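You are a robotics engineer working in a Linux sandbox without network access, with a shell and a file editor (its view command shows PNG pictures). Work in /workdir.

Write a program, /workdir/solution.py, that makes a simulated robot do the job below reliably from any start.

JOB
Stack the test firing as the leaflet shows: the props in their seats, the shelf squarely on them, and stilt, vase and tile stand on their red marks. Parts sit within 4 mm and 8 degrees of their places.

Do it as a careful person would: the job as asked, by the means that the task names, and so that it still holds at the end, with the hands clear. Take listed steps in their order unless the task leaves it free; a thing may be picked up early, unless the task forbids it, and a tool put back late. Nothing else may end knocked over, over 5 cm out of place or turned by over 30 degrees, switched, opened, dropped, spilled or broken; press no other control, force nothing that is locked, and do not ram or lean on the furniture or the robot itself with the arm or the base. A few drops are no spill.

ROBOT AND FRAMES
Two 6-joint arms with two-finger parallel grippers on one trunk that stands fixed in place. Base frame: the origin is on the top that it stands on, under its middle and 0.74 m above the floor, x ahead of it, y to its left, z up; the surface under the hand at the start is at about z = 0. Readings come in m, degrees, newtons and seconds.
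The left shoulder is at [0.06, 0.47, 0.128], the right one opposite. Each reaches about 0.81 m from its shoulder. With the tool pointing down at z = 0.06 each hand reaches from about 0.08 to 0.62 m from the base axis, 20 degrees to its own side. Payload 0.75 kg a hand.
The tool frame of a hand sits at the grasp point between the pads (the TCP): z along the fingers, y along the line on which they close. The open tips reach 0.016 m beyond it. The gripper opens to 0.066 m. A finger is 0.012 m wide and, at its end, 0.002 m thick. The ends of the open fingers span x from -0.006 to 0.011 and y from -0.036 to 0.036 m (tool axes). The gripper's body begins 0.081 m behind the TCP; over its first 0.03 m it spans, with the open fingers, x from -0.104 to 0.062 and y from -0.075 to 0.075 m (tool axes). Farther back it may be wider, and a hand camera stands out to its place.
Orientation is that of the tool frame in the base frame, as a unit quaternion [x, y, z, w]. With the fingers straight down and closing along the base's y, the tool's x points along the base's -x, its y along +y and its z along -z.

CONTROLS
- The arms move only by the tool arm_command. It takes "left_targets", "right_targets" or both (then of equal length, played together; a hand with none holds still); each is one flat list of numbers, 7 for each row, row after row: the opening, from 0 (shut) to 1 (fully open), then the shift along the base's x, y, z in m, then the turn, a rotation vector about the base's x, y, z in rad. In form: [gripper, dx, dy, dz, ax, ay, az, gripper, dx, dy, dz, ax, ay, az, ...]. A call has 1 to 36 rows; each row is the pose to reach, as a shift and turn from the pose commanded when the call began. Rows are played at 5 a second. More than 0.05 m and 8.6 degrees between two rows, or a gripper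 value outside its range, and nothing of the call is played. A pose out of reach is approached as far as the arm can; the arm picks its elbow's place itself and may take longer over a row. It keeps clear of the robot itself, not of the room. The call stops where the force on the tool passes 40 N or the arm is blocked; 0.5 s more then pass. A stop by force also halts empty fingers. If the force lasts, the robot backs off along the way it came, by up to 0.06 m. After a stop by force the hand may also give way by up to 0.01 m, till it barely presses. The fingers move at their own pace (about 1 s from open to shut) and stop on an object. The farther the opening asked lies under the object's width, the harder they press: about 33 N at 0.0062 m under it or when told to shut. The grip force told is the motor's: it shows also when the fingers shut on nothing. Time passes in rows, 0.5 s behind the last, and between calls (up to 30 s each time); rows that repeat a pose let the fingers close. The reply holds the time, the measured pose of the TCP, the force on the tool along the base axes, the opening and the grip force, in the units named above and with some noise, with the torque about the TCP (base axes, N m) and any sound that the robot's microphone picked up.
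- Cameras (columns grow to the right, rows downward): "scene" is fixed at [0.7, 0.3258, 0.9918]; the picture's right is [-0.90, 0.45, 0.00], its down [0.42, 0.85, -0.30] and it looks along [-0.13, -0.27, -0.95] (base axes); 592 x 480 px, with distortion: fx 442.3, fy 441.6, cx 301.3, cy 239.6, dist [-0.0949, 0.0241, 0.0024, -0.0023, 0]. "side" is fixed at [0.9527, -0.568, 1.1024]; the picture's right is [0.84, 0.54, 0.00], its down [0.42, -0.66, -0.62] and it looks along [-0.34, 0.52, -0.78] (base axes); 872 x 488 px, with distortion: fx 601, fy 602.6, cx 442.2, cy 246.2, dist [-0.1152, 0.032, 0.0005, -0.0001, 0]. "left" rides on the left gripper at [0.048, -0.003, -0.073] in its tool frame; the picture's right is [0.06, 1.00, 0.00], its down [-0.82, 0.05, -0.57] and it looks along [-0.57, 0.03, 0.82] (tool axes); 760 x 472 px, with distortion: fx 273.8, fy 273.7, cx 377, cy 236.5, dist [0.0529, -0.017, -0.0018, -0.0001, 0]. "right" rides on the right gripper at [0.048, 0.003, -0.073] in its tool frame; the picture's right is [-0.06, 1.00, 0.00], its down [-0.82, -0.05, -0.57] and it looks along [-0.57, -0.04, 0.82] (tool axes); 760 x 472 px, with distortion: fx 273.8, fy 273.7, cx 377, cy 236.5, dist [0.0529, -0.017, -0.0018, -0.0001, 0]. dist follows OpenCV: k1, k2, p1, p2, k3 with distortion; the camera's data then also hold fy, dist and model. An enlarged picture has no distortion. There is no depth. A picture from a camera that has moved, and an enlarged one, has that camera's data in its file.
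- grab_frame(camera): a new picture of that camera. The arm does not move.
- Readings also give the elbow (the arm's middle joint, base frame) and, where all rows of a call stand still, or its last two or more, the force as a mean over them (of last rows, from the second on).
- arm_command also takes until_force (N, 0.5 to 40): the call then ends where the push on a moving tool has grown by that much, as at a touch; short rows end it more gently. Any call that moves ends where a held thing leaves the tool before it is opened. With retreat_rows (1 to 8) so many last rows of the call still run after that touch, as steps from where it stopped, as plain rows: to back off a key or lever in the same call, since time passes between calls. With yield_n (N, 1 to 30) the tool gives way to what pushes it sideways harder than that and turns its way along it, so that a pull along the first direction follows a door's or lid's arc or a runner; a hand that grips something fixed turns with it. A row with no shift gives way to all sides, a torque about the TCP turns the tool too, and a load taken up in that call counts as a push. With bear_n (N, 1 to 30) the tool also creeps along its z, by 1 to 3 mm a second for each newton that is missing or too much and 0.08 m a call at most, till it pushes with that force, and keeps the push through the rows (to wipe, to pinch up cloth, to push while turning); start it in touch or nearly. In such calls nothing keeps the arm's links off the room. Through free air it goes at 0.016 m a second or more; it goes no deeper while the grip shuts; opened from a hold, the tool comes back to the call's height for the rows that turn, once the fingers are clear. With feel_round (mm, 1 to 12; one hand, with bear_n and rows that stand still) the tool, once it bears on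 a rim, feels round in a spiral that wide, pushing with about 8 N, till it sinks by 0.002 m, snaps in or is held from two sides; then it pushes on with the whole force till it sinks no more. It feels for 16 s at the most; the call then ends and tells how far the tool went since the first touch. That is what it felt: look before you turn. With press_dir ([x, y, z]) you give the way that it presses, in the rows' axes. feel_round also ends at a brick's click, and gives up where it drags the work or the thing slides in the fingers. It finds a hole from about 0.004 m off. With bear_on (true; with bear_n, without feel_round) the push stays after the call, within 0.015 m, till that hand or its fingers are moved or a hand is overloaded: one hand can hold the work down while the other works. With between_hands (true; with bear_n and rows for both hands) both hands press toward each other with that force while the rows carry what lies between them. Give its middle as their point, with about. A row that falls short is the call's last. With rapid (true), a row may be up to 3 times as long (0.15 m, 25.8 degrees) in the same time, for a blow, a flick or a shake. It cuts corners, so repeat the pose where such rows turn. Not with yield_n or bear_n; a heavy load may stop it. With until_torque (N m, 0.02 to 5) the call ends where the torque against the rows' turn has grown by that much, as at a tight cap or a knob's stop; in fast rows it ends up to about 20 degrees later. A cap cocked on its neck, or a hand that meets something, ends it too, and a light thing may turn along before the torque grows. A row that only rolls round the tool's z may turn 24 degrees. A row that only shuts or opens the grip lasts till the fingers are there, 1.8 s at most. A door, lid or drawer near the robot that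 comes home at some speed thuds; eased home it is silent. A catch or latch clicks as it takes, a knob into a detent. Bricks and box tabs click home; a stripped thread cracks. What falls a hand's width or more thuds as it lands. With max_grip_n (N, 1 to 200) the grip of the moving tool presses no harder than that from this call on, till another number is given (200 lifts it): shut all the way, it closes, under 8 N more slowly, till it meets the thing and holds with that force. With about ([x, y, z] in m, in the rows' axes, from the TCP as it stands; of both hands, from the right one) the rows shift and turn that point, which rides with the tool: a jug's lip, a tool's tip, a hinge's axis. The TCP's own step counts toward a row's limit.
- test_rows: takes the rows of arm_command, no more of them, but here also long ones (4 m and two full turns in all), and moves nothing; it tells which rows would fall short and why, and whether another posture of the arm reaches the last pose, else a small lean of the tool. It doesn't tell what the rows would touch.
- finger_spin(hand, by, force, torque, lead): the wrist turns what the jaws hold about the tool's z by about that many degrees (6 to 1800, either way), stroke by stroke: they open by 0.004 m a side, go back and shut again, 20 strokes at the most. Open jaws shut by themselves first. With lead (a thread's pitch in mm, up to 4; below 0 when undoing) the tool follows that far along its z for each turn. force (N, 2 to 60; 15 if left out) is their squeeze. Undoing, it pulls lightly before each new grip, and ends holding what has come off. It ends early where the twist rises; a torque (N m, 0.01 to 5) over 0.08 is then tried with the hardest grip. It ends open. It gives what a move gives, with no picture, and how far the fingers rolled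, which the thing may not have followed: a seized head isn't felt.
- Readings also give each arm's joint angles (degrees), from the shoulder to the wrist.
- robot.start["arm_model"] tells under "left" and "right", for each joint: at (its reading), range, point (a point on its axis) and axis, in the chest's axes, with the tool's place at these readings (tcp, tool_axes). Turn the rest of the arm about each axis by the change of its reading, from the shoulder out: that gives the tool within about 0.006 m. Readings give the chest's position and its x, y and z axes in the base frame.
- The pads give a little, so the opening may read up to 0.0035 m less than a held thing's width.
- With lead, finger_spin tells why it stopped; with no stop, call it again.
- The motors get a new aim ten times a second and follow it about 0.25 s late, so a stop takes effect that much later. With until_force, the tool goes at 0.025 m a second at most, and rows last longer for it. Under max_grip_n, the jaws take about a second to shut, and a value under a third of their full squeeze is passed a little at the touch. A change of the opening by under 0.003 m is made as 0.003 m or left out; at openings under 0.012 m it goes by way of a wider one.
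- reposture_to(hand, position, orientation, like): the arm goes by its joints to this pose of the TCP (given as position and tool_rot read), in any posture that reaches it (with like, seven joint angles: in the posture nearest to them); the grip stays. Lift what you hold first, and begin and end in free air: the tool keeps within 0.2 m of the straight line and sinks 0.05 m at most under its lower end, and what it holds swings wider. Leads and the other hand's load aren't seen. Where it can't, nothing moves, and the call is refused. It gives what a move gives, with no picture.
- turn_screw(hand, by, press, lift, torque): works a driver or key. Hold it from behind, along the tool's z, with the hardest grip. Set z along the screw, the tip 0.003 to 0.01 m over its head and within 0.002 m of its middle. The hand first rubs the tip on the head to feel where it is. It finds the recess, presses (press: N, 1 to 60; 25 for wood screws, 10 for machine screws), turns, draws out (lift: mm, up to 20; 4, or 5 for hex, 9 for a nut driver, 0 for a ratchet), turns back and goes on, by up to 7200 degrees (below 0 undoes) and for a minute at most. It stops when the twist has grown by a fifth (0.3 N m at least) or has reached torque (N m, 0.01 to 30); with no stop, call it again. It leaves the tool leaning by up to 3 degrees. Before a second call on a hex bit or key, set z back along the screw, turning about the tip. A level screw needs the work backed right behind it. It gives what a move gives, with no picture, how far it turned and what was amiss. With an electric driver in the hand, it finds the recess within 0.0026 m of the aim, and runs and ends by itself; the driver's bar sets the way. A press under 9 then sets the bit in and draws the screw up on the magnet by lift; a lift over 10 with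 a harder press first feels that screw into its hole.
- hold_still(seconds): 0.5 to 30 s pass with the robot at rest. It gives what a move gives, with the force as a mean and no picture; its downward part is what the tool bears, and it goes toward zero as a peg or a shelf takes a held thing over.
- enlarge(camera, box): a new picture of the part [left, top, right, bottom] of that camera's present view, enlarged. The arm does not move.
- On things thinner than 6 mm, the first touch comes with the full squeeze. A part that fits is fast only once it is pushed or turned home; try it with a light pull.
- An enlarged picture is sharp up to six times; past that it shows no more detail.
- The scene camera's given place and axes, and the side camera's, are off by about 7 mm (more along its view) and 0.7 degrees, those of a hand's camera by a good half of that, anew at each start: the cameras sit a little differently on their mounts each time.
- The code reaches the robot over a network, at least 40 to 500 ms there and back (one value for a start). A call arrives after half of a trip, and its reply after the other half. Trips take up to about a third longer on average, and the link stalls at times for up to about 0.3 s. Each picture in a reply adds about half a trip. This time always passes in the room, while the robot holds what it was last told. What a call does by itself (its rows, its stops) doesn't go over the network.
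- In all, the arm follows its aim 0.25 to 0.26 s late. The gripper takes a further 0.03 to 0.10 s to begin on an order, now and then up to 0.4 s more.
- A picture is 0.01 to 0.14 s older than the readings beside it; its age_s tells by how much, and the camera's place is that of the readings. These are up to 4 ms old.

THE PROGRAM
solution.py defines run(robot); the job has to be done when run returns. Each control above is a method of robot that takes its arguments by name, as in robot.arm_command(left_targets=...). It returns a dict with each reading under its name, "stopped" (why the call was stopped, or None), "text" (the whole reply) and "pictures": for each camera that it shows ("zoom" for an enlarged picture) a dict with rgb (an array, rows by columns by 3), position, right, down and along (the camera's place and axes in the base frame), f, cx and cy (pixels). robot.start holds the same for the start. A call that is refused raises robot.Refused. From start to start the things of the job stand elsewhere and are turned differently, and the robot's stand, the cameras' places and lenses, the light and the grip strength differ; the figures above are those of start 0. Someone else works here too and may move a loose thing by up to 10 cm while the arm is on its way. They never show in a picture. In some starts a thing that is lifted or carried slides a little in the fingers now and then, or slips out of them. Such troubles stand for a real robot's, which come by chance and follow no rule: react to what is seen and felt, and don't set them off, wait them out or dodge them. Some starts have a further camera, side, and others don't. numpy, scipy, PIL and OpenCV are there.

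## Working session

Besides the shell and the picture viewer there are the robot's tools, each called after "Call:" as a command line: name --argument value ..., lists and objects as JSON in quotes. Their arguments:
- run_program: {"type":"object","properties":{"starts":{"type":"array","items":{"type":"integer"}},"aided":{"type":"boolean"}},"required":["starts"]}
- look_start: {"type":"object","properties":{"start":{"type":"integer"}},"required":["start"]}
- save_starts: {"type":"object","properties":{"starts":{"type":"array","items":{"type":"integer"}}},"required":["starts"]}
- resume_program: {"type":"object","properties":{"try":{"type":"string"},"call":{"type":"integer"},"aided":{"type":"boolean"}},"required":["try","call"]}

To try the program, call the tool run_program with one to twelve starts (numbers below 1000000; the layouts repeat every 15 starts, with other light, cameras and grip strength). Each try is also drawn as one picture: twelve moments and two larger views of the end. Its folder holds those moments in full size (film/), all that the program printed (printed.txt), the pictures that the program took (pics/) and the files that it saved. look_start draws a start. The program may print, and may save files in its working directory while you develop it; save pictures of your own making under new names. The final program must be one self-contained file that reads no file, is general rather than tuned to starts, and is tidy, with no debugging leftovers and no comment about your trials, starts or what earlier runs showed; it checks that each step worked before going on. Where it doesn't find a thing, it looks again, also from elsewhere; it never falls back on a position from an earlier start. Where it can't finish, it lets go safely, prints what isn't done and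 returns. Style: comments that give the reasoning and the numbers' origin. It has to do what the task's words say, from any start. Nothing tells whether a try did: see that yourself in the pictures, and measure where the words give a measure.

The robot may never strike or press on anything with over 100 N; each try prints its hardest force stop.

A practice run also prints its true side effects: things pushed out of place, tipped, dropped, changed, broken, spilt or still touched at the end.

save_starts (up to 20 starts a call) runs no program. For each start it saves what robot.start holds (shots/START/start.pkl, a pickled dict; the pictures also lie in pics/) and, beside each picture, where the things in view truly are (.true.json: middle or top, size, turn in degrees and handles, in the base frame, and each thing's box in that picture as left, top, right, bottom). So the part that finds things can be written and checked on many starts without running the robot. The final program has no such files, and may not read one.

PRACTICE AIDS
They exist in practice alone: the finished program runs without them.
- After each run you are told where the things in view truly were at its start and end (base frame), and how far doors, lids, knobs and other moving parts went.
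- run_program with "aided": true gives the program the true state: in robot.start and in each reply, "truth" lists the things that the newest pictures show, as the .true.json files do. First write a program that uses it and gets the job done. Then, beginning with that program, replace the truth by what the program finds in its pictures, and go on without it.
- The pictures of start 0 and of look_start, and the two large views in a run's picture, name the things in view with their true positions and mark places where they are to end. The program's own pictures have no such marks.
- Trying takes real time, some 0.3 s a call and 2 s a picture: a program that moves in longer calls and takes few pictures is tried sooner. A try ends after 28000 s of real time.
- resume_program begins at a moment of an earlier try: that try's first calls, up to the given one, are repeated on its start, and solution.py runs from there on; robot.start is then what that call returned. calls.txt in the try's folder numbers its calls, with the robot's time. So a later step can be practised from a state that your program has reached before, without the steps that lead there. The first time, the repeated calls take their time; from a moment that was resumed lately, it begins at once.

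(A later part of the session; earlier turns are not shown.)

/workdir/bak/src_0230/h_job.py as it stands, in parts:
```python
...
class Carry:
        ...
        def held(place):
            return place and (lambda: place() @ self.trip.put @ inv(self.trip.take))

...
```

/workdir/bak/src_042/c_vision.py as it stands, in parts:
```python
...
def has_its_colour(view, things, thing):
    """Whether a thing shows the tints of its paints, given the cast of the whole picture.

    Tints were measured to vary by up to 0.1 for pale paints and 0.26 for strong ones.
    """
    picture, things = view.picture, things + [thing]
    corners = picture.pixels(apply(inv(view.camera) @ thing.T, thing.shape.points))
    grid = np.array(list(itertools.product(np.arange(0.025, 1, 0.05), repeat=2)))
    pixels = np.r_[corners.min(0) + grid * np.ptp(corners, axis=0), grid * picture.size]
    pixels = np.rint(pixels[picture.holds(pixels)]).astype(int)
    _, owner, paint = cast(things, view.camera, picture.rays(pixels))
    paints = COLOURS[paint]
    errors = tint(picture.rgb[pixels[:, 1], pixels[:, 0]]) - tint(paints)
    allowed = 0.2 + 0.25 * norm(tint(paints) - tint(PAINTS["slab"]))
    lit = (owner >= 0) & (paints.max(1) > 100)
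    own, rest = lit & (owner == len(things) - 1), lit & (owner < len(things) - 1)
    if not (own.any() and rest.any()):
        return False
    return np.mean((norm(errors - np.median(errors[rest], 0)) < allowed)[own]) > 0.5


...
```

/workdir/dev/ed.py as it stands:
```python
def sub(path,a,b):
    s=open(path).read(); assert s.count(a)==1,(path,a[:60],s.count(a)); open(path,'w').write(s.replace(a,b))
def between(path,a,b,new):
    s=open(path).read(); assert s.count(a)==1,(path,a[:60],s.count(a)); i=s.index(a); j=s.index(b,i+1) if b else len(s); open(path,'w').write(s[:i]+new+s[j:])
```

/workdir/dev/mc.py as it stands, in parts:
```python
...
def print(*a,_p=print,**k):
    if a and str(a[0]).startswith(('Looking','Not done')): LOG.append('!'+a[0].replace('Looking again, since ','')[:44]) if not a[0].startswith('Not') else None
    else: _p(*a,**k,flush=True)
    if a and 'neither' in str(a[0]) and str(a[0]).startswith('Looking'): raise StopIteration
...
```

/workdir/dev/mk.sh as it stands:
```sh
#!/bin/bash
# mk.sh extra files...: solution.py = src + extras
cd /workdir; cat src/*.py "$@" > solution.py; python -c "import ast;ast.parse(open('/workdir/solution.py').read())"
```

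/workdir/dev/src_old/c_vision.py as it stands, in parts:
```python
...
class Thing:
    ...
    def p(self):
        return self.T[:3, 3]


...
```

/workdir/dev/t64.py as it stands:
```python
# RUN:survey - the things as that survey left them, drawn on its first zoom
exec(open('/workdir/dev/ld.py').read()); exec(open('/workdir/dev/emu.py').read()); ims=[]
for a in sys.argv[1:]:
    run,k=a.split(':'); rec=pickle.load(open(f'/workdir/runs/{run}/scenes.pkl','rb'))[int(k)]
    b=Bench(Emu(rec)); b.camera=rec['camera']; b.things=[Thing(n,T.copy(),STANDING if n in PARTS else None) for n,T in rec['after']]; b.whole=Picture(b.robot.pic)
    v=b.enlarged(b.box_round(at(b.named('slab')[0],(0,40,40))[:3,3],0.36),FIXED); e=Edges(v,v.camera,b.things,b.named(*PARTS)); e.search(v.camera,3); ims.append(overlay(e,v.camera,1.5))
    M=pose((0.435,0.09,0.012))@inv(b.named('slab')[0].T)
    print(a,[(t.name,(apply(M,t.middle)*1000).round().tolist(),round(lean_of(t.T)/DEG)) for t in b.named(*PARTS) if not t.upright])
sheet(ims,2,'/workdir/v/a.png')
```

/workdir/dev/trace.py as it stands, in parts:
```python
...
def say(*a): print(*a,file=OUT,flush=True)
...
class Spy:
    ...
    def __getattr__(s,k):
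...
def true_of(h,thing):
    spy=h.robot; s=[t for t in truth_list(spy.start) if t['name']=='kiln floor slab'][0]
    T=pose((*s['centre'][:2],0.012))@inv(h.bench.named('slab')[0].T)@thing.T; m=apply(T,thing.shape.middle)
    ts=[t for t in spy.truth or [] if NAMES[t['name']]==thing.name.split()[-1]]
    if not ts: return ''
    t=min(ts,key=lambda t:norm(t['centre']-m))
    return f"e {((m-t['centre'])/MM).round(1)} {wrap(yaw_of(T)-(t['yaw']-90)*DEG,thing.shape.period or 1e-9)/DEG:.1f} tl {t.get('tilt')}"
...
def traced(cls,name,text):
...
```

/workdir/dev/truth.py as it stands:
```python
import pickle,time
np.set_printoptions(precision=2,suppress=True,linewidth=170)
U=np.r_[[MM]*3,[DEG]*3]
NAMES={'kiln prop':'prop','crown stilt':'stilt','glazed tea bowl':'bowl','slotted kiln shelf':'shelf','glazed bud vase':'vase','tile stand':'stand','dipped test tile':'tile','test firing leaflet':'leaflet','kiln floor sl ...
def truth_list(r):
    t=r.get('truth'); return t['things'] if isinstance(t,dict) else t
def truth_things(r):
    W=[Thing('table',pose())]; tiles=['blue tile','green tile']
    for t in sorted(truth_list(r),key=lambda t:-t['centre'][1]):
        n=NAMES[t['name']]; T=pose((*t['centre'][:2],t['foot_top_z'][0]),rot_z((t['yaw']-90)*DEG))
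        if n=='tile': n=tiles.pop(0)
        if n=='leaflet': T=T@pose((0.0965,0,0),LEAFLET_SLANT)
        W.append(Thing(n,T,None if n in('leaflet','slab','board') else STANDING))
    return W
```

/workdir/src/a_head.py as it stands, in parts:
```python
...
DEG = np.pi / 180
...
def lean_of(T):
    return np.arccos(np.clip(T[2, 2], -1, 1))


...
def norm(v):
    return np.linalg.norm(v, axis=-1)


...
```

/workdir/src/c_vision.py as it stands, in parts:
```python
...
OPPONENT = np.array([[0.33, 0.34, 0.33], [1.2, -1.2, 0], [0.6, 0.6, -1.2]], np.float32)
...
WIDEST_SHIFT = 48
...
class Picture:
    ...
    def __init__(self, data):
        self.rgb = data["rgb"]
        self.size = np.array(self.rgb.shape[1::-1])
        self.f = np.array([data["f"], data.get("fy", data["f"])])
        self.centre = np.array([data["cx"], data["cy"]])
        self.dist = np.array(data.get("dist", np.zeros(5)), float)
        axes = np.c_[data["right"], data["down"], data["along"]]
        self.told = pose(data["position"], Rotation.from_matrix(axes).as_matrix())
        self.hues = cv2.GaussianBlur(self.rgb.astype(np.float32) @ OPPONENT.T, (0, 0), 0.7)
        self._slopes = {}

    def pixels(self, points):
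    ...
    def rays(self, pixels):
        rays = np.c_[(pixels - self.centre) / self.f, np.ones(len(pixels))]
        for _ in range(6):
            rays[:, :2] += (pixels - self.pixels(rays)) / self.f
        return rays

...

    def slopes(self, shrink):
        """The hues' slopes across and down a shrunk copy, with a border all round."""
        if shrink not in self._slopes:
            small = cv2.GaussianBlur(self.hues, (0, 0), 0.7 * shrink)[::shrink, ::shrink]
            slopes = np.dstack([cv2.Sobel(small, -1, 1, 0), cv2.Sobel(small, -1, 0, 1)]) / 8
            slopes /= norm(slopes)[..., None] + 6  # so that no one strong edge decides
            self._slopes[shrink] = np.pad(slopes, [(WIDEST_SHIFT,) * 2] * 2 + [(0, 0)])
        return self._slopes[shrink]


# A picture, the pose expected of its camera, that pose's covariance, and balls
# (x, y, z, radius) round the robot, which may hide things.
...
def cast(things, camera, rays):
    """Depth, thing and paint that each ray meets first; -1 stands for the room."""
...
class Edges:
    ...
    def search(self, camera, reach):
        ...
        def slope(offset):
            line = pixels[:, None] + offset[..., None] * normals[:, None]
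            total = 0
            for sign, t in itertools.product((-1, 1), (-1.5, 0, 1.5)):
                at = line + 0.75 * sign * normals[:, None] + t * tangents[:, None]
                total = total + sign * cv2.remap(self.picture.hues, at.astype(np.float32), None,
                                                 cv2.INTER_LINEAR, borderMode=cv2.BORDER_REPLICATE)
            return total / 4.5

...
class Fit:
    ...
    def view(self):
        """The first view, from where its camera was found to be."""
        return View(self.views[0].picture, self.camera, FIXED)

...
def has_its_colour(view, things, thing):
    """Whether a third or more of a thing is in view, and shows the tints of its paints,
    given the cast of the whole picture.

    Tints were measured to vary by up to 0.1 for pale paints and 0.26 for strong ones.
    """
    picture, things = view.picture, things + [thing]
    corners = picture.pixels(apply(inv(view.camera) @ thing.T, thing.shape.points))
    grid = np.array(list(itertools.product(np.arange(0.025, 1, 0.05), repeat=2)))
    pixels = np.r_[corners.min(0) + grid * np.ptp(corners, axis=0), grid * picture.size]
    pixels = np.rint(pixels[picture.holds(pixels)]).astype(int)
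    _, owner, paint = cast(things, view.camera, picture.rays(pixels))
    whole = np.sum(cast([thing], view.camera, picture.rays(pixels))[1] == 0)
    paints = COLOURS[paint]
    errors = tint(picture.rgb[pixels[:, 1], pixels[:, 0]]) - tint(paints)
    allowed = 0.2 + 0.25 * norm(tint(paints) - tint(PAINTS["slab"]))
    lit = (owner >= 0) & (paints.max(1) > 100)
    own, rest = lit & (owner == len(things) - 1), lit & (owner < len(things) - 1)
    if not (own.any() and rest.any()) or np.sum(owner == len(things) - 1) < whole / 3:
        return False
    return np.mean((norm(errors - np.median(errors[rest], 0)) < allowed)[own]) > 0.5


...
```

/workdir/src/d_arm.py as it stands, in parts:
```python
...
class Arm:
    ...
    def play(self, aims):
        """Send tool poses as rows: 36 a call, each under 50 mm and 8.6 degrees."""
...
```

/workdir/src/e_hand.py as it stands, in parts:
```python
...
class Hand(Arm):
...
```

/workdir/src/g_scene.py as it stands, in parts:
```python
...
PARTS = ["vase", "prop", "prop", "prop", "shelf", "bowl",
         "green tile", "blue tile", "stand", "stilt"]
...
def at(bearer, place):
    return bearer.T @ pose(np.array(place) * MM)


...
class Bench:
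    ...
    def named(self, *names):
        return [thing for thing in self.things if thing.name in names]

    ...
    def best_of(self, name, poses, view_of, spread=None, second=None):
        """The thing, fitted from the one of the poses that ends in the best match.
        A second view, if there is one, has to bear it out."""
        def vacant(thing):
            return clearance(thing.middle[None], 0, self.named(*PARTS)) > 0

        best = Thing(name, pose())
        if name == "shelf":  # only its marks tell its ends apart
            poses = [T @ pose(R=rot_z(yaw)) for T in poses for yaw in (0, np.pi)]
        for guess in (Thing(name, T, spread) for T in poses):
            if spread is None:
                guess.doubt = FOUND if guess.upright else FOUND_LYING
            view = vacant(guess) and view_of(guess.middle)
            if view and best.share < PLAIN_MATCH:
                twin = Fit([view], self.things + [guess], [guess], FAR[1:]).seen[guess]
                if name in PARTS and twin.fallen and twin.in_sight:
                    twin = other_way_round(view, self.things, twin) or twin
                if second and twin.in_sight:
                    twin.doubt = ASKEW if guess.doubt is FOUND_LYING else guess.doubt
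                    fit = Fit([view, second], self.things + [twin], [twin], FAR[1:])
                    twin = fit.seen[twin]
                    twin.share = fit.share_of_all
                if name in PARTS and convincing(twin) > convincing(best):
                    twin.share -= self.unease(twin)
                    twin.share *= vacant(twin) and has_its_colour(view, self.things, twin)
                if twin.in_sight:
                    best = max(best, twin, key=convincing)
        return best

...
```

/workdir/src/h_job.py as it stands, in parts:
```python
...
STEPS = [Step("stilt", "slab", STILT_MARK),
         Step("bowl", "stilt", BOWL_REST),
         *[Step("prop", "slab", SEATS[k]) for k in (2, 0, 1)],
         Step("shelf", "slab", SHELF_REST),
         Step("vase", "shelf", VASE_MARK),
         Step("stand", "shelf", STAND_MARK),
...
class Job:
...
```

```bash
cd /workdir; python - <<'E'
import sys; sys.path.insert(0,'dev')
from ed import *
c='src/c_vision.py'
sub(c,'''    """Whether a third or more of a thing is in view, and shows the tints of its paints,
    given the cast of the whole picture.
''','''    """Whether a thing shows the tints of its paints, given the cast of the whole picture.
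''')
sub(c,'''    whole = np.sum(cast([thing], view.camera, picture.rays(pixels))[1] == 0)
''','')
sub(c,''' or np.sum(owner == len(things) - 1) < whole / 3:
''',''':
''')
g='src/g_scene.py'
sub(g,'''                if twin.in_sight:
                    best = max(best, twin, key=convincing)
''','''                # Of the shelf's 350 points, up to 80 fit the leaflet's foot as well.
                if twin.in_sight and (name != "shelf" or twin.points > 120):
                    best = max(best, twin, key=convincing)
''')
E
cat > dev/late.py <<'E'
# development only: let parts go late in their first travel
DROP={}   # name -> fractions, None for a carry without a drop
_travel=Hand.travel
def travel(h,q):
    if not (h.held and DROP.get(h.held.name)) or h.__dict__.get('been') is h.grasp_id: return _travel(h,q)
    h.been=h.grasp_id; frac=DROP[h.held.name].pop(0)
    if frac is None: return _travel(h,q)
    spy=h.robot; real=spy.__getattr__('arm_command'); name=h.held.name; w=h.width; info=[]
    def cmd(**kw):
        (key,v),=kw.items(); v=np.reshape(v,(-1,7)); row=int(frac*(len(v)-3)); info.append((row,len(v))); v=v[:row+3].copy(); v[row:,0]=min((w+0.014)/0.066,1); r=real(**{key:v.ravel().tolist()})
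        return {**r,'stopped':'dev drop'}
    spy.arm_command=cmd
    try: _travel(h,q)
    except Trouble:
        del spy.__dict__['arm_command']; p=h.held.p.copy(); h.play([h.aimed]*8); DROPPED.append(name)
        say(f"DROPPED {name} row {info} at {p.round(3)}"); raise
Hand.travel=travel; DROPPED=[]
_hold=Hand.hold
def hold(h,t): h.grasp_id=object(); return _hold(h,t)
Hand.hold=hold
def _state(j):
    def after():
        odd=[t for t in j.bench.robot.truth or [] if t['tilt']>2 and 'leaflet' not in t['name']]
        return ('STATE missing %s doubtful %s | '%(j.bench.missing,j.bench.doubtful)+' '.join(f"{t.name} {round(lean_of(t.T)/DEG)} {true_of(j.hands[0],t)};" for t in j.bench.named(*PARTS) if not t.upright or DROPPED[-1:]==[t.name] and t.name!='prop')
            +' | TRUE '+' '.join(f"{NAMES[t['name']]} {np.array(t['centre']).round(3).tolist()} y{t['yaw']} t{t['tilt']};" for t in odd))
    return after
traced(Job,'take_stock',_state)
_jr=Job.run; _do=Job.do; T0=time.time()
class Enough(Exception): pass
def do(j,step):
    if time.time()-T0>LIMIT or STEPS.index(step)>LAST: raise Enough(step)
    return _do(j,step)
Job.do=do
def _dj(job):
    rng=np.random.default_rng(int(abs(job.bench.robot.start['left_position'][0])*1e5)); plan(rng); say('PLAN',DROP)
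    try: _jr(job)
    except Enough as e: print('ENOUGH',e,DROPPED)
Job.run=_dj
E
cat > dev/lateA.py <<'E'
LIMIT,LAST=2400,5
def plan(rng):
    DROP[str(rng.choice(['bowl','bowl','stilt']))]=[rng.uniform(0.5,0.9)]
    DROP['prop']=[None]*int(rng.integers(0,3))+[rng.uniform(0.5,0.9)]
    DROP['shelf']=[rng.uniform(0.5,0.85)]
E
dev/mk.sh dev/truth.py dev/trace.py dev/late.py dev/lateA.py
```

```text
(no output)
```

Call:
run_program --starts '[0,1,2,3,4,5,7,8,9,10,11,13]' --aided true

```text
start 0: the simulator could not run this start; take another

start 1: the simulator could not run this start; take another

start 2: the program ran to its end; ended at 1455 s after 444 calls; force stops 0; side effects: none; picture: runs/043_start2/film.png
truly, at the start (base frame, m): kiln prop middle [0.54, -0.205, 0.044], turned 90.0 degrees; kiln prop middle [0.528, -0.143, 0.044], turned 90.0 degrees; kiln prop middle [0.54, -0.081, 0.044], turned 90.0 degrees; crown stilt middle [0.54, 0.25, 0.019], turned 90.0 degrees; glazed tea bowl middle [0.54, 0.345, 0.03], turned 90.0 degrees; slotted kiln shelf middle [0.4, 0.325, 0.047], turned 90.0 degrees; glazed bud vase middle [0.385, -0.2, 0.047], turned 90.0 degrees; tile stand middle [0.457, -0.11, 0.021], turned 90.0 degrees; dipped test tile middle [0.37, -0.06, 0.042], turned 90.0 degrees; dipped test tile middle [0.37, -0.12, 0.042], turned 90.0 degrees; test firing leaflet middle [0.167, 0.078, 0.133], turned 93.0 degrees; kiln floor slab middle [0.435, 0.09, 0.027], turned 90.0 degrees; kiln ware board middle [0.455, 0.09, 0.021], turned 90.0 degrees
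truly, at the end (base frame, m): kiln prop middle [0.391, 0.057, 0.074], turned 162.0 degrees; kiln prop middle [0.345, -0.035, 0.025], turned 155.0 degrees; kiln prop middle [0.356, 0.032, 0.054], turned -160.0 degrees; crown stilt middle [0.452, 0.09, 0.049], turned -31.0 degrees; glazed tea bowl middle [0.452, 0.09, 0.074], turned 168.0 degrees; slotted kiln shelf middle [0.4, 0.325, 0.047], turned 90.0 degrees; glazed bud vase middle [0.385, -0.2, 0.047], turned 90.0 degrees; tile stand middle [0.457, -0.11, 0.021], turned 90.0 degrees; dipped test tile middle [0.37, -0.06, 0.042], turned 90.0 degrees; dipped test tile middle [0.37, -0.12, 0.042], turned 90.0 degrees
Looking again, since the left arm stopped: dev drop.
Looking again, since the right arm stopped: dev drop.
Looking again, since the prop cannot be lined up with its place.
Looking again, since something held the right arm back.
ENOUGH Step(name='prop', bearer='slab', place=(42, 62, 26)) ['bowl', 'prop']
looks 68 real 2863 cpu 575

start 3: the program ran to its end; ended at 1494 s after 458 calls; force stops 0; side effects: none; picture: runs/043_start3/film.png
truly, at the start (base frame, m): kiln prop middle [0.54, -0.205, 0.044], turned 90.0 degrees; kiln prop middle [0.528, -0.143, 0.044], turned 90.0 degrees; kiln prop middle [0.54, -0.081, 0.044], turned 90.0 degrees; crown stilt middle [0.54, 0.25, 0.019], turned 90.0 degrees; glazed tea bowl middle [0.54, 0.345, 0.03], turned 90.0 degrees; slotted kiln shelf middle [0.4, 0.325, 0.047], turned 90.0 degrees; glazed bud vase middle [0.385, -0.2, 0.047], turned 90.0 degrees; tile stand middle [0.457, -0.11, 0.021], turned 90.0 degrees; dipped test tile middle [0.37, -0.06, 0.042], turned 90.0 degrees; dipped test tile middle [0.37, -0.12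, 0.042], turned 90.0 degrees; test firing leaflet middle [0.167, 0.009, 0.133], turned 89.0 degrees; kiln floor slab middle [0.435, 0.09, 0.027], turned 90.0 degrees; kiln ware board middle [0.455, 0.09, 0.021], turned 90.0 degrees
truly, at the end (base frame, m): kiln prop middle [0.389, 0.09, 0.07], turned 67.0 degrees; kiln prop middle [0.494, 0.117, 0.055], turned 34.0 degrees; kiln prop middle [0.478, 0.027, 0.07], turned -94.0 degrees; crown stilt middle [0.453, 0.09, 0.049], turned -150.0 degrees; glazed tea bowl middle [0.449, 0.057, 0.067], turned -36.0 degrees; slotted kiln shelf middle [0.444, 0.186, 0.051], turned 94.0 degrees; glazed bud vase middle [0.385, -0.2, 0.047], turned 90.0 degrees; tile stand middle [0.457, -0.11, 0.021], turned 90.0 degrees; dipped test tile middle [0.37, -0.06, 0.042], turned 90.0 degrees; dipped test tile middle [0.37, -0.12, 0.042], turned 90.0 degrees
Looking again, since the left arm stopped: dev drop.
Looking again, since the left arm stopped: dev drop.
Looking again, since the prop lies otherwise than it seemed.
Looking again, since the left arm stopped: dev drop.
ENOUGH Step(name='bowl', bearer='stilt', place=(0, 0, 14)) ['bowl', 'prop', 'shelf']
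looks 84 real 3312 cpu 945

start 4: the program ran to its end; ended at 1316 s after 377 calls; force stops 0; side effects: none; picture: runs/043_start4/film.png
truly, at the start (base frame, m): kiln prop middle [0.54, -0.205, 0.044], turned 90.0 degrees; kiln prop middle [0.528, -0.143, 0.044], turned 90.0 degrees; kiln prop middle [0.54, -0.081, 0.044], turned 90.0 degrees; crown stilt middle [0.54, 0.25, 0.019], turned 90.0 degrees; glazed tea bowl middle [0.54, 0.345, 0.03], turned 90.0 degrees; slotted kiln shelf middle [0.4, 0.325, 0.047], turned 90.0 degrees; glazed bud vase middle [0.385, -0.2, 0.047], turned 90.0 degrees; tile stand middle [0.457, -0.11, 0.021], turned 90.0 degrees; dipped test tile middle [0.37, -0.06, 0.042], turned 90.0 degrees; dipped test tile middle [0.37, -0.12, 0.042], turned 90.0 degrees; test firing leaflet middle [0.181, 0.018, 0.133], turned 94.0 degrees; kiln floor slab middle [0.435, 0.09, 0.027], turned 90.0 degrees; kiln ware board middle [0.455, 0.09, 0.021], turned 90.0 degrees
truly, at the end (base frame, m): kiln prop middle [0.389, 0.091, 0.07], turned 60.0 degrees; kiln prop middle [0.477, 0.029, 0.07], turned 60.0 degrees; kiln prop middle [0.504, 0.127, 0.054], turned 40.0 degrees; crown stilt middle [0.453, 0.092, 0.049], turned -151.0 degrees; glazed tea bowl middle [0.448, 0.057, 0.067], turned 133.0 degrees; slotted kiln shelf middle [0.456, 0.18, 0.056], turned 94.0 degrees; glazed bud vase middle [0.385, -0.2, 0.047], turned 90.0 degrees; tile stand middle [0.457, -0.11, 0.021], turned 90.0 degrees; dipped test tile middle [0.37, -0.06, 0.042], turned 90.0 degrees; dipped test tile middle [0.37, -0.12, 0.042], turned 90.0 degrees
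Looking again, since the left arm stopped: dev drop.
Looking again, since the bowl is not where it was.
Looking again, since the left arm stopped: dev drop.
Looking again, since the left arm stopped: dev drop.
ENOUGH Step(name='bowl', bearer='stilt', place=(0, 0, 14)) ['stilt', 'prop', 'shelf']
looks 77 real 2957 cpu 643

start 5: the program ran to its end; ended at 1399 s after 420 calls; force stops 0; side effects: none; picture: runs/043_start5/film.png
truly, at the start (base frame, m): kiln prop middle [0.54, -0.205, 0.044], turned 90.0 degrees; kiln prop middle [0.528, -0.143, 0.044], turned 90.0 degrees; kiln prop middle [0.54, -0.081, 0.044], turned 90.0 degrees; crown stilt middle [0.54, 0.25, 0.019], turned 90.0 degrees; glazed tea bowl middle [0.54, 0.345, 0.03], turned 90.0 degrees; slotted kiln shelf middle [0.4, 0.325, 0.047], turned 90.0 degrees; glazed bud vase middle [0.385, -0.2, 0.047], turned 90.0 degrees; tile stand middle [0.457, -0.11, 0.021], turned 90.0 degrees; dipped test tile middle [0.37, -0.06, 0.042], turned 90.0 degrees; dipped test tile middle [0.37, -0.12, 0.042], turned 90.0 degrees; test firing leaflet middle [0.168, 0.058, 0.133], turned 87.0 degrees; kiln floor slab middle [0.435, 0.09, 0.027], turned 90.0 degrees; kiln ware board middle [0.455, 0.09, 0.021], turned 90.0 degrees
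truly, at the end (base frame, m): kiln prop middle [0.477, 0.028, 0.07], turned 62.0 degrees; kiln prop middle [0.389, 0.09, 0.07], turned -105.0 degrees; kiln prop middle [0.492, 0.116, 0.054], turned -159.0 degrees; crown stilt middle [0.453, 0.089, 0.049], turned 90.0 degrees; glazed tea bowl middle [0.447, 0.055, 0.067], turned -91.0 degrees; slotted kiln shelf middle [0.432, 0.185, 0.052], turned 94.0 degrees; glazed bud vase middle [0.385, -0.2, 0.047], turned 90.0 degrees; tile stand middle [0.457, -0.11, 0.021], turned 90.0 degrees; dipped test tile middle [0.37, -0.06, 0.042], turned 90.0 degrees; dipped test tile middle [0.37, -0.12, 0.042], turned 90.0 degrees
Looking again, since the left arm stopped: dev drop.
Looking again, since the right arm stopped: dev drop.
Looking again, since the left arm stopped: dev drop.
Looking again, since the left arm stopped: stopped in row 14 (left hand): the held thing left the tool; the commanded pose is now the measured one.
ENOUGH Step(name='bowl', bearer='stilt', place=(0, 0, 14)) ['stilt', 'prop', 'shelf']
looks 84 real 3047 cpu 671

start 7: the simulator could not run this start; take another

start 8: the simulator could not run this start; take another

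start 9: the simulator could not run this start; take another

start 10: the simulator could not run this start; take another

start 11: the program ran to its end; ended at 1638 s after 424 calls; force stops 0; side effects: none; picture: runs/043_start11/film.png
truly, at the start (base frame, m): kiln prop middle [0.54, -0.205, 0.044], turned 90.0 degrees; kiln prop middle [0.528, -0.143, 0.044], turned 90.0 degrees; kiln prop middle [0.54, -0.081, 0.044], turned 90.0 degrees; crown stilt middle [0.54, 0.25, 0.019], turned 90.0 degrees; glazed tea bowl middle [0.54, 0.345, 0.03], turned 90.0 degrees; slotted kiln shelf middle [0.4, 0.325, 0.047], turned 90.0 degrees; glazed bud vase middle [0.385, -0.2, 0.047], turned 90.0 degrees; tile stand middle [0.457, -0.11, 0.021], turned 90.0 degrees; dipped test tile middle [0.37, -0.06, 0.042], turned 90.0 degrees; dipped test tile middle [0.37, -0.12, 0.042], turned 90.0 degrees; test firing leaflet middle [0.18, 0.077, 0.133], turned 93.0 degrees; kiln floor slab middle [0.435, 0.09, 0.027], turned 90.0 degrees; kiln ware board middle [0.455, 0.09, 0.021], turned 90.0 degrees
truly, at the end (base frame, m): kiln prop middle [0.388, 0.09, 0.07], turned 150.0 degrees; kiln prop middle [0.371, 0.02, 0.054], turned 118.0 degrees; kiln prop middle [0.477, 0.152, 0.07], turned 80.0 degrees; crown stilt middle [0.454, 0.09, 0.049], turned 4.0 degrees; glazed tea bowl middle [0.454, 0.089, 0.074], turned -81.0 degrees; slotted kiln shelf middle [0.4, 0.325, 0.047], turned 90.0 degrees; glazed bud vase middle [0.385, -0.2, 0.047], turned 90.0 degrees; tile stand middle [0.457, -0.11, 0.021], turned 90.0 degrees; dipped test tile middle [0.37, -0.06, 0.042], turned 90.0 degrees; dipped test tile middle [0.37, -0.12, 0.042], turned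 90.0 degrees
Looking again, since the left arm stopped: dev drop.
Looking again, since the right arm stopped: dev drop.
Looking again, since the prop is not where it was.
Looking again, since the prop is nowhere in sight.
ENOUGH Step(name='prop', bearer='slab', place=(42, -62, 26)) ['stilt', 'prop']
looks 72 real 2917 cpu 591

start 13: the simulator could not run this start; take another
```

```bash
cd /workdir; ls runs | grep 043; ls runs/043_start0 2>/dev/null; for s in 2 3 4 5 11; do echo == $s; grep -E "DROPPED|STATE|TROUBLE|CARRY|SURVEY" runs/043_start$s/trace.txt | awk '/DROPPED/{f=1} f' | cut -c1-215 | grep -v "missing \[\] doubtful set() |  | TRUE $" | grep -v "SURVEY.*cpu [0-9] "; done; nproc; free -g; uptime
```

```text
043_start0
043_start1
043_start10
043_start11
043_start13
043_start2
043_start3
043_start4
043_start5
043_start7
043_start8
043_start9
pics
printed.txt
solution.py
trace.txt
== 2
DROPPED bowl row [(14, 27)] at [0.51 0.15 0.1 ]
STATE missing [] doubtful set() | bowl 0 e [-0.5  0.1  0.1] -0.0 tl 0; | TRUE 
CARRY bowl left cost 0.0 tilt -10 w 57 call 103 t 244
STATE missing [] doubtful set() | bowl 0 e [-0.4  0.1 -0. ] 0.0 tl 0; | TRUE 
CARRY prop right cost 0.2 tilt 20 w 25 call 133 t 301
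TROUBLE the right arm stopped: dev drop
DROPPED prop row [(22, 30)] at [0.38 0.01 0.09]
SURVEY#4 cpu 101 z31 missing ['prop'] new [] stilt[17.8  0. ] bowl[17.6  0.1]
STATE missing ['prop'] doubtful {'prop'} |  | TRUE 
CARRY prop right cost 0.1 tilt -10 w 25 call 189 t 456
TROUBLE the prop cannot be lined up with its place
TROUBLE something held the right arm back
TROUBLE something held the right arm back
SURVEY#5 cpu 72 z31 missing ['prop'] new ['prop'] stilt[17.8  0. ] bowl[17.6  0.1]
STATE missing ['prop'] doubtful {'prop'} | prop 90 e [ 0.3  0.3 -1.1] -0.0 tl 90; | TRUE prop [0.346, -0.035, 0.025] y154.0 t90; prop [0.358, 0.032, 0.054] y-157.0 t90;
CARRY prop right cost 0.1 tilt 10 w 25 call 281 t 743
TROUBLE the prop cannot be lined up with its place
TROUBLE something held the right arm back
TROUBLE something held the right arm back
TROUBLE something held the right arm back
SURVEY#6 cpu 75 z31 missing ['prop'] new ['prop'] stilt[17.8  0. ] bowl[17.6  0.1]
STATE missing ['prop'] doubtful {'prop'} | prop 90 e [ 1.3  0.7 -0.5] -0.0 tl 90; | TRUE prop [0.345, -0.035, 0.025] y155.0 t90; prop [0.356, 0.032, 0.054] y-160.0 t90;
CARRY prop right cost 0.4 tilt 30 w 25 call 372 t 1148
SURVEY#7 cpu 75 z31 missing ['prop'] new [] stilt[17.8  0. ] bowl[17.6  0.1] prop[-43.  -32.8]
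STATE missing ['prop', 'prop'] doubtful {'prop'} | prop 90 e [ 1.2  0.3 -0.5] -0.0 tl 90; | TRUE prop [0.345, -0.035, 0.025] y155.0 t90; prop [0.356, 0.032, 0.054] y-160.0 t90;
== 3
DROPPED bowl row [(25, 36)] at [0.52 0.24 0.1 ]
STATE missing [] doubtful set() | bowl 0 e [-0.2 -0.4 -0.2] 0.0 tl 0; | TRUE 
CARRY bowl left cost 0.0 tilt 10 w 57 call 102 t 254
STATE missing [] doubtful set() | bowl 0 e [-0.2  1.  -0. ] -0.0 tl 0; | TRUE 
CARRY prop right cost 0.2 tilt 20 w 25 call 133 t 313
STATE missing [] doubtful set() | bowl 0 e [-0.1  1.  -0. ] -0.0 tl 0; | TRUE 
CARRY prop left cost 0.0 tilt 10 w 25 call 164 t 385
TROUBLE the left arm stopped: dev drop
DROPPED prop row [(15, 23)] at [0.47 0.14 0.1 ]
SURVEY#5 cpu 92 z26 missing [] new ['prop'] stilt[17.5  1.2] bowl[17.8  1. ]
STATE missing [] doubtful set() | prop 143 e [-0.7 -0.6 -0.4] 0.0 tl 143; | TRUE prop [0.52, 0.19, 0.044] y167.0 t143;
CARRY prop right cost 0.1 tilt -10 w 25 call 222 t 561
STATE missing [] doubtful set() | prop 143 e [-0.3 -0.1 -0.5] 0.0 tl 143; | TRUE prop [0.52, 0.189, 0.044] y164.0 t143;
CARRY prop left cost 0.0 tilt -10 w 25 call 256 t 681
STATE missing [] doubtful set() | prop 143 e [ 0.3 -0.2  0.2] -0.0 tl 143; | TRUE prop [0.52, 0.189, 0.044] y164.0 t143;
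CARRY prop right cost 0.4 tilt 30 w 25 call 292 t 803
STATE missing [] doubtful set() | prop 143 e [ 0.4 -0.1  0.2] -0.0 tl 143; | TRUE prop [0.52, 0.189, 0.044] y164.0 t143;
CARRY prop left cost 0.9 tilt 105 w 25 call 331 t 918
TROUBLE the prop lies otherwise than it seemed
STATE missing [] doubtful set() | prop 37 e [ 0.4 -0.  -0.3] -0.0 tl 143; | TRUE prop [0.52, 0.189, 0.044] y164.0 t143;
CARRY prop left cost 0.5 tilt 30 w 25 call 367 t 1004
STATE missing [] doubtful set() |  | TRUE prop [0.477, 0.027, 0.07] y-94.0 t180;
CARRY shelf left cost 0.1 tilt 10 w 24 call 402 t 1187
TROUBLE the left arm stopped: dev drop
DROPPED shelf row [(14, 23)] at [0.44 0.11 0.13]
SURVEY#11 cpu 314 z25 missing ['prop'] new ['shelf', 'bowl', 'prop'] stilt[17.5  1.2] prop[-46.6   0.5] shelf[ 9.  93.9] bowl[ 18.3 -25.5] prop[ 44.6 -62.4]
STATE missing ['prop', 'bowl'] doubtful {'bowl', 'prop'} | shelf 25 e [-0.2  0.9  0.2] 0.1 tl 25; | TRUE prop [0.494, 0.117, 0.055] y34.0 t90; prop [0.478, 0.027, 0.07] y-94.0 t178; bowl [0.449, 0.057, 0.067] y-36.0
== 4
DROPPED stilt row [(22, 36)] at [0.48 0.12 0.1 ]
STATE missing [] doubtful set() | stilt 0 e [-0.3 -0.1 -0. ] 0.3 tl 0; | TRUE 
CARRY stilt left cost 2.3 tilt 0 w 42 call 58 t 164
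STATE missing [] doubtful set() | stilt 0 e [ 0.2 -0.   0. ] 1.2 tl 0; | TRUE 
CARRY bowl left cost 0.0 tilt 10 w 57 call 92 t 263
TROUBLE the bowl is not where it was
STATE missing [] doubtful set() | stilt 0 e [ 0.2 -0.   0. ] 0.9 tl 0; | TRUE 
CARRY bowl left cost 0.0 tilt -10 w 57 call 106 t 298
STATE missing [] doubtful set() | stilt 0 e [ 0.2 -0.   0. ] 0.9 tl 0; | TRUE 
CARRY prop right cost 0.2 tilt 20 w 25 call 142 t 416
STATE missing [] doubtful set() | stilt 0 e [ 0.2 -0.   0. ] 0.9 tl 0; | TRUE 
CARRY prop left cost 0.0 tilt -10 w 25 call 181 t 520
TROUBLE the left arm stopped: dev drop
DROPPED prop row [(14, 23)] at [0.48 0.16 0.11]
SURVEY#6 cpu 59 z13 missing [] new ['prop'] stilt[17.2  1. ] bowl[16.6  1.2] prop[34.7 48.8]
CARRY prop left cost 0.0 tilt 0 w 25 call 221 t 690
CARRY prop right cost 0.4 tilt 30 w 25 call 257 t 815
CARRY prop right cost 0.4 tilt 30 w 25 call 293 t 932
CARRY shelf left cost 0.1 tilt 10 w 24 call 337 t 1059
TROUBLE the left arm stopped: dev drop
DROPPED shelf row [(14, 22)] at [0.44 0.12 0.13]
SURVEY#10 cpu 186 z14 missing [] new ['shelf', 'bowl'] stilt[17.2  1. ] prop[ 41.3 -61.8] prop[-46.4  -0.5] prop[42.4 61. ] shelf[20.  86.5] bowl[ 16.3 -26.4]
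STATE missing [] doubtful set() | shelf 29 e [-0.7 -0.5  0.5] 0.1 tl 29; bowl 21 e [-0.4 -0.1  0.2] 0.0 tl 20; | TRUE prop [0.504, 0.127, 0.054] y40.0 t90; bowl [0.448, 0.057, 0.067] y133.0 t20; shelf [0.456, 0.18, 
== 5
DROPPED stilt row [(22, 36)] at [0.52 0.19 0.1 ]
SURVEY#1 cpu 39 z11 missing [] new ['stilt'] 
STATE missing [] doubtful set() | stilt 0 e [ 0.3 -0.4  0. ] -0.1 tl 0; | TRUE 
CARRY stilt left cost 2.4 tilt 0 w 42 call 65 t 181
STATE missing [] doubtful set() | stilt 0 e [-0.3 -0.2 -0. ] 0.4 tl 0; | TRUE 
CARRY bowl left cost 0.0 tilt -10 w 57 call 95 t 267
STATE missing [] doubtful set() | stilt 0 e [-0.3  0.8 -0. ] 0.4 tl 0; | TRUE 
CARRY prop right cost 0.2 tilt 20 w 25 call 127 t 343
STATE missing [] doubtful set() | stilt 0 e [-0.3  0.8 -0. ] 0.4 tl 0; | TRUE 
CARRY prop left cost 0.0 tilt -10 w 25 call 157 t 440
STATE missing [] doubtful set() | stilt 0 e [-0.3  0.8 -0. ] 0.4 tl 0; | TRUE 
CARRY prop right cost 0.4 tilt 30 w 25 call 190 t 530
TROUBLE the right arm stopped: dev drop
DROPPED prop row [(17, 29)] at [0.4  0.07 0.12]
CARRY prop left cost 0.1 tilt -10 w 25 call 226 t 638
CARRY prop right cost 0.8 tilt 40 w 25 call 260 t 761
CARRY shelf left cost 0.1 tilt 10 w 24 call 293 t 871
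TROUBLE the left arm stopped: dev drop
DROPPED shelf row [(11, 23)] at [0.45 0.18 0.14]
SURVEY#9 cpu 66 z22 missing ['prop'] new ['shelf'] bowl[18.8 -1. ] stilt[17.7 -0.2] prop[ 41.8 -61.2] prop[-46.4   0.6]
STATE missing ['prop'] doubtful {'prop'} | shelf 0 e [ 0.6 -0.2  0. ] 0.1 tl 0; | TRUE 
CARRY prop left cost 0.0 tilt 0 w 25 call 346 t 1102
STATE missing [] doubtful set() | shelf 0 e [ 0.7 -0.2  0.1] 0.2 tl 0; | TRUE 
CARRY shelf left cost 1.3 tilt 0 w 24 call 378 t 1192
TROUBLE the left arm stopped: stopped in row 14 (left hand): the held thing left the tool; the commanded pose is now the measured one
SURVEY#11 cpu 255 z21 missing ['prop', 'bowl'] new ['shelf'] stilt[17.7 -0.2] prop[ 41.8 -61.3] prop[-46.3   0.6] shelf[-3.2 93. ]
STATE missing ['prop', 'bowl'] doubtful {'prop', 'bowl'} | shelf 26 e [-0.1 -0.1 -0.8] -0.2 tl 25; | TRUE prop [0.492, 0.116, 0.054] y-159.0 t90; bowl [0.447, 0.055, 0.067] y-91.0 t20; shelf [0.432, 0.185, 0.052] y9
== 11
DROPPED stilt row [(23, 36)] at [0.47 0.11 0.1 ]
SURVEY#1 cpu 47 z29 missing ['stilt'] new [] 
STATE missing ['stilt'] doubtful {'stilt'} |  | TRUE 
CARRY stilt left cost 2.3 tilt 0 w 42 call 89 t 240
STATE missing [] doubtful set() | stilt 0 e [ 0.4 -0.3 -0. ] -34.2 tl 0; | TRUE 
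CARRY bowl left cost 0.0 tilt -10 w 57 call 119 t 302
STATE missing [] doubtful set() | stilt 0 e [-0.6  0.7 -0. ] -34.2 tl 0; | TRUE 
CARRY prop right cost 0.2 tilt 20 w 25 call 157 t 392
STATE missing [] doubtful set() | stilt 0 e [-0.6  0.7 -0. ] -34.2 tl 0; | TRUE 
CARRY prop left cost 0.0 tilt 10 w 25 call 187 t 503
STATE missing [] doubtful set() | stilt 0 e [-0.6  0.7 -0. ] -34.2 tl 0; | TRUE 
CARRY prop right cost 0.4 tilt 30 w 25 call 225 t 617
TROUBLE the right arm stopped: dev drop
DROPPED prop row [(19, 31)] at [0.39 0.07 0.12]
SURVEY#6 cpu 50 z28 missing ['prop'] new [] prop[41.5 61.4] bowl[18.6 -1. ] stilt[18.4 -0.3]
STATE missing ['prop'] doubtful {'prop'} |  | TRUE prop [0.371, 0.019, 0.054] y118.0 t90;
CARRY prop right cost 0.8 tilt 40 w 25 call 275 t 803
SURVEY#7 cpu 57 z26 missing ['prop'] new [] prop[41.6 61.4] bowl[18.6 -1. ] stilt[18.4 -0.3] prop[-47.1   0.3]
STATE missing ['prop'] doubtful {'prop'} |  | TRUE prop [0.371, 0.02, 0.054] y118.0 t90;
CARRY prop left cost 1.3 tilt 105 w 25 call 341 t 1044
TROUBLE the prop is not where it was
SURVEY#8 cpu 61 z28 missing ['prop'] new [] prop[41.6 61.4] bowl[18.6 -1. ] stilt[18.4 -0.3] prop[-47.1   0.3]
STATE missing ['prop'] doubtful {'prop'} |  | TRUE prop [0.371, 0.02, 0.054] y118.0 t90;
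TROUBLE the prop is nowhere in sight
SURVEY#9 cpu 60 z26 missing ['prop'] new [] prop[41.6 61.4] bowl[18.6 -1. ] stilt[18.4 -0.3] prop[-47.1   0.3]
STATE missing ['prop'] doubtful {'prop'} |  | TRUE prop [0.371, 0.02, 0.054] y118.0 t90;
2
               total        used        free      shared  buff/cache   available
Mem:               3           0           3           0           0           3
Swap:              0           0           0
 13:08:55 up 14:22,  0 users,  load average: 0.78, 2.81, 6.06
```

```bash
cd /workdir; for s in 0 1 7 8 9 10 13; do echo == $s $(cat runs/043_start$s/printed.txt | tail -2 | cut -c1-200); grep -E "DROPPED|STATE|TROUBLE|CARRY|SURVEY" runs/043_start$s/trace.txt | awk '/DROPPED/{f=1} f' | cut -c1-260 | grep -v "doubtful set() |.*| TRUE $" | grep -v "SURVEY.*cpu [0-9] " | grep -v "dev drop"; tail -1 runs/043_start$s/trace.txt | cut -c1-100; ls -la --time-style=full-iso runs/043_start$s/trace.txt | cut -c30-; done; dmesg 2>/dev/null | tail -5; cat /sys/fs/cgroup/memory.events /sys/fs/cgroup/memory.max 2>/dev/null
```

```text
== 0 Looking again, since the left arm stopped: dev drop. Looking again, since the right arm stopped: dev drop.
DROPPED bowl row [(20, 34)] at [0.48 0.12 0.1 ]
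CARRY bowl left cost 0.0 tilt 10 w 57 call 92 t 198
CARRY prop right cost 0.3 tilt 20 w 25 call 120 t 245
DROPPED prop row [(12, 22)] at [0.39 0.01 0.1 ]
STATE missing [] doubtful set() | prop 90 e [0.5 0.5 0.1] 0.0 tl 90; | TRUE prop [0.419, -0.054, 0.024] y-36.0 t90;
CARRY prop right cost 0.1 tilt -10 w 25 call 156 t 349
STATE missing [] doubtful set() | prop 90 e [0.6 0.6 0.1] 0.0 tl 90; | TRUE prop [0.419, -0.054, 0.024] y-36.0 t90;
CARRY prop left cost 0.0 tilt -10 w 25 call 197 t 432
  fingers 0 -> 24.0 moved [-0.3  -0.2  -2.    0.18  0.13 -0.02] F [ 2.6 -3.   3.9]
6 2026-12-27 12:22:42.565662783 +0000 runs/043_start0/trace.txt
== 1 Looking again, since the left arm stopped: dev drop.
DROPPED stilt row [(16, 22)] at [0.45 0.09 0.07]
  travel left [-17.74 -18.34 107.16   0.    91.18 -17.74] miss [-0.3  -0.4   4.2   0.11 -0.92  0.34]
 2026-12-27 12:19:24.825671663 +0000 runs/043_start1/trace.txt
== 7 Looking again, since the left arm stopped: dev drop. Looking again, since the right arm stopped: dev drop.
DROPPED bowl row [(21, 35)] at [0.47 0.12 0.1 ]
CARRY bowl left cost 0.0 tilt -10 w 57 call 93 t 218
CARRY prop right cost 0.2 tilt 20 w 25 call 130 t 298
DROPPED prop row [(10, 22)] at [ 0.42 -0.01  0.09]
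  travel right [-17.74 -18.34 107.16   0.    91.18 -17.74] miss [-2.3   2.1   3.4  -0.34 -0.69 -0.46
9 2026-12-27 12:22:46.861662590 +0000 runs/043_start7/trace.txt
== 8 Looking again, since the left arm stopped: dev drop.
DROPPED bowl row [(19, 27)] at [0.45 0.1  0.1 ]
  travel left [-17.74 -18.34 107.16   0.    91.18 -17.74] miss [-0.7   0.5   3.3   0.46 -0.46 -0.23]
 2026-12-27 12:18:30.401674107 +0000 runs/043_start8/trace.txt
== 9 Looking again, since the left arm stopped: dev drop.
DROPPED stilt row [(13, 22)] at [0.45 0.08 0.1 ]
SURVEY#1 cpu 53 z27 missing [] new ['stilt'] stilt[47.1 41.3]
  travel left [-17.74 -18.34 107.16   0.    91.18 -17.74] miss [ 2.   -1.8   2.   -0.   -0.46 -0.  ]
 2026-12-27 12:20:45.557668037 +0000 runs/043_start9/trace.txt
== 10 Looking again, since the left arm stopped: dev drop.
DROPPED stilt row [(16, 22)] at [ 0.46 -0.01  0.08]
SURVEY#1 cpu 47 z26 missing [] new ['stilt'] stilt[17.3  8.6]
  travel right [-17.74 -18.34 107.16   0.    91.18 -17.74] miss [-0.6   1.5   0.8  -0.23 -0.23 -0.  
 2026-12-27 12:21:49.929665146 +0000 runs/043_start10/trace.txt
== 13 Looking again, since the left arm stopped: dev drop.
DROPPED bowl row [(19, 27)] at [0.46 0.09 0.1 ]
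  travel left [-17.74 -18.34 107.16   0.    91.18 -17.74] miss [-1.4  -0.6   2.3   0.34 -0.46  0.23]
 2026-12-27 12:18:04.049675290 +0000 runs/043_start13/trace.txt
```

```bash
cd /workdir; python - <<'E'
import sys; sys.path.insert(0,'dev')
from ed import *
c='src/c_vision.py'
sub(c,'''        self.hues = cv2.GaussianBlur(self.rgb.astype(np.float32) @ OPPONENT.T, (0, 0), 0.7)
        self._slopes = {}
''','')
between(c,'    def slopes(self, shrink):','# A picture, the pose expected','''    # Hues and slopes take some 15 MB a picture, so only the latest ones are kept.
    @functools.lru_cache(maxsize=6)
    def hues(self):
        return cv2.GaussianBlur(self.rgb.astype(np.float32) @ OPPONENT.T, (0, 0), 0.7)

    @functools.lru_cache(maxsize=4)
    def slopes(self, shrink):
        """The hues' slopes across and down a shrunk copy, with a border all round."""
        small = cv2.GaussianBlur(self.hues(), (0, 0), 0.7 * shrink)[::shrink, ::shrink]
        slopes = np.dstack([cv2.Sobel(small, -1, 1, 0), cv2.Sobel(small, -1, 0, 1)]) / 8
        slopes /= norm(slopes)[..., None] + 6  # so that no one strong edge decides
        return np.pad(slopes, [(WIDEST_SHIFT,) * 2] * 2 + [(0, 0)])


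''')
sub(c,'''cv2.remap(self.picture.hues, at.astype(np.float32), None,''','''cv2.remap(self.picture.hues(), at.astype(np.float32), None,''')
E
grep -n "hues" src/*.py dev/ld.py dev/util.py | cut -c1-140; sed -i 's/^    v=b.enlarged(b.box_round(at(b.named(.slab.)\[0\],(0,40,40))/    v=b.enlarged(b.box_round(at(b.named("slab")[0],(0,-10,40))/' dev/t64.py; python dev/t64.py 043_start2:4 043_start11:6 043_start5:9 043_start11:1
```

```text
src/c_vision.py:5:# Brightness, red against green and yellow against blue. The two hues count
src/c_vision.py:53:    def hues(self):
src/c_vision.py:58:        """The hues' slopes across and down a shrunk copy, with a border all round."""
src/c_vision.py:59:        small = cv2.GaussianBlur(self.hues(), (0, 0), 0.7 * shrink)[::shrink, ::shrink]
src/c_vision.py:169:                total = total + sign * cv2.remap(self.picture.hues(), at.astype(np.float32), None,
043_start2:4 []
043_start11:6 []
043_start5:9 []
043_start11:1 []
```

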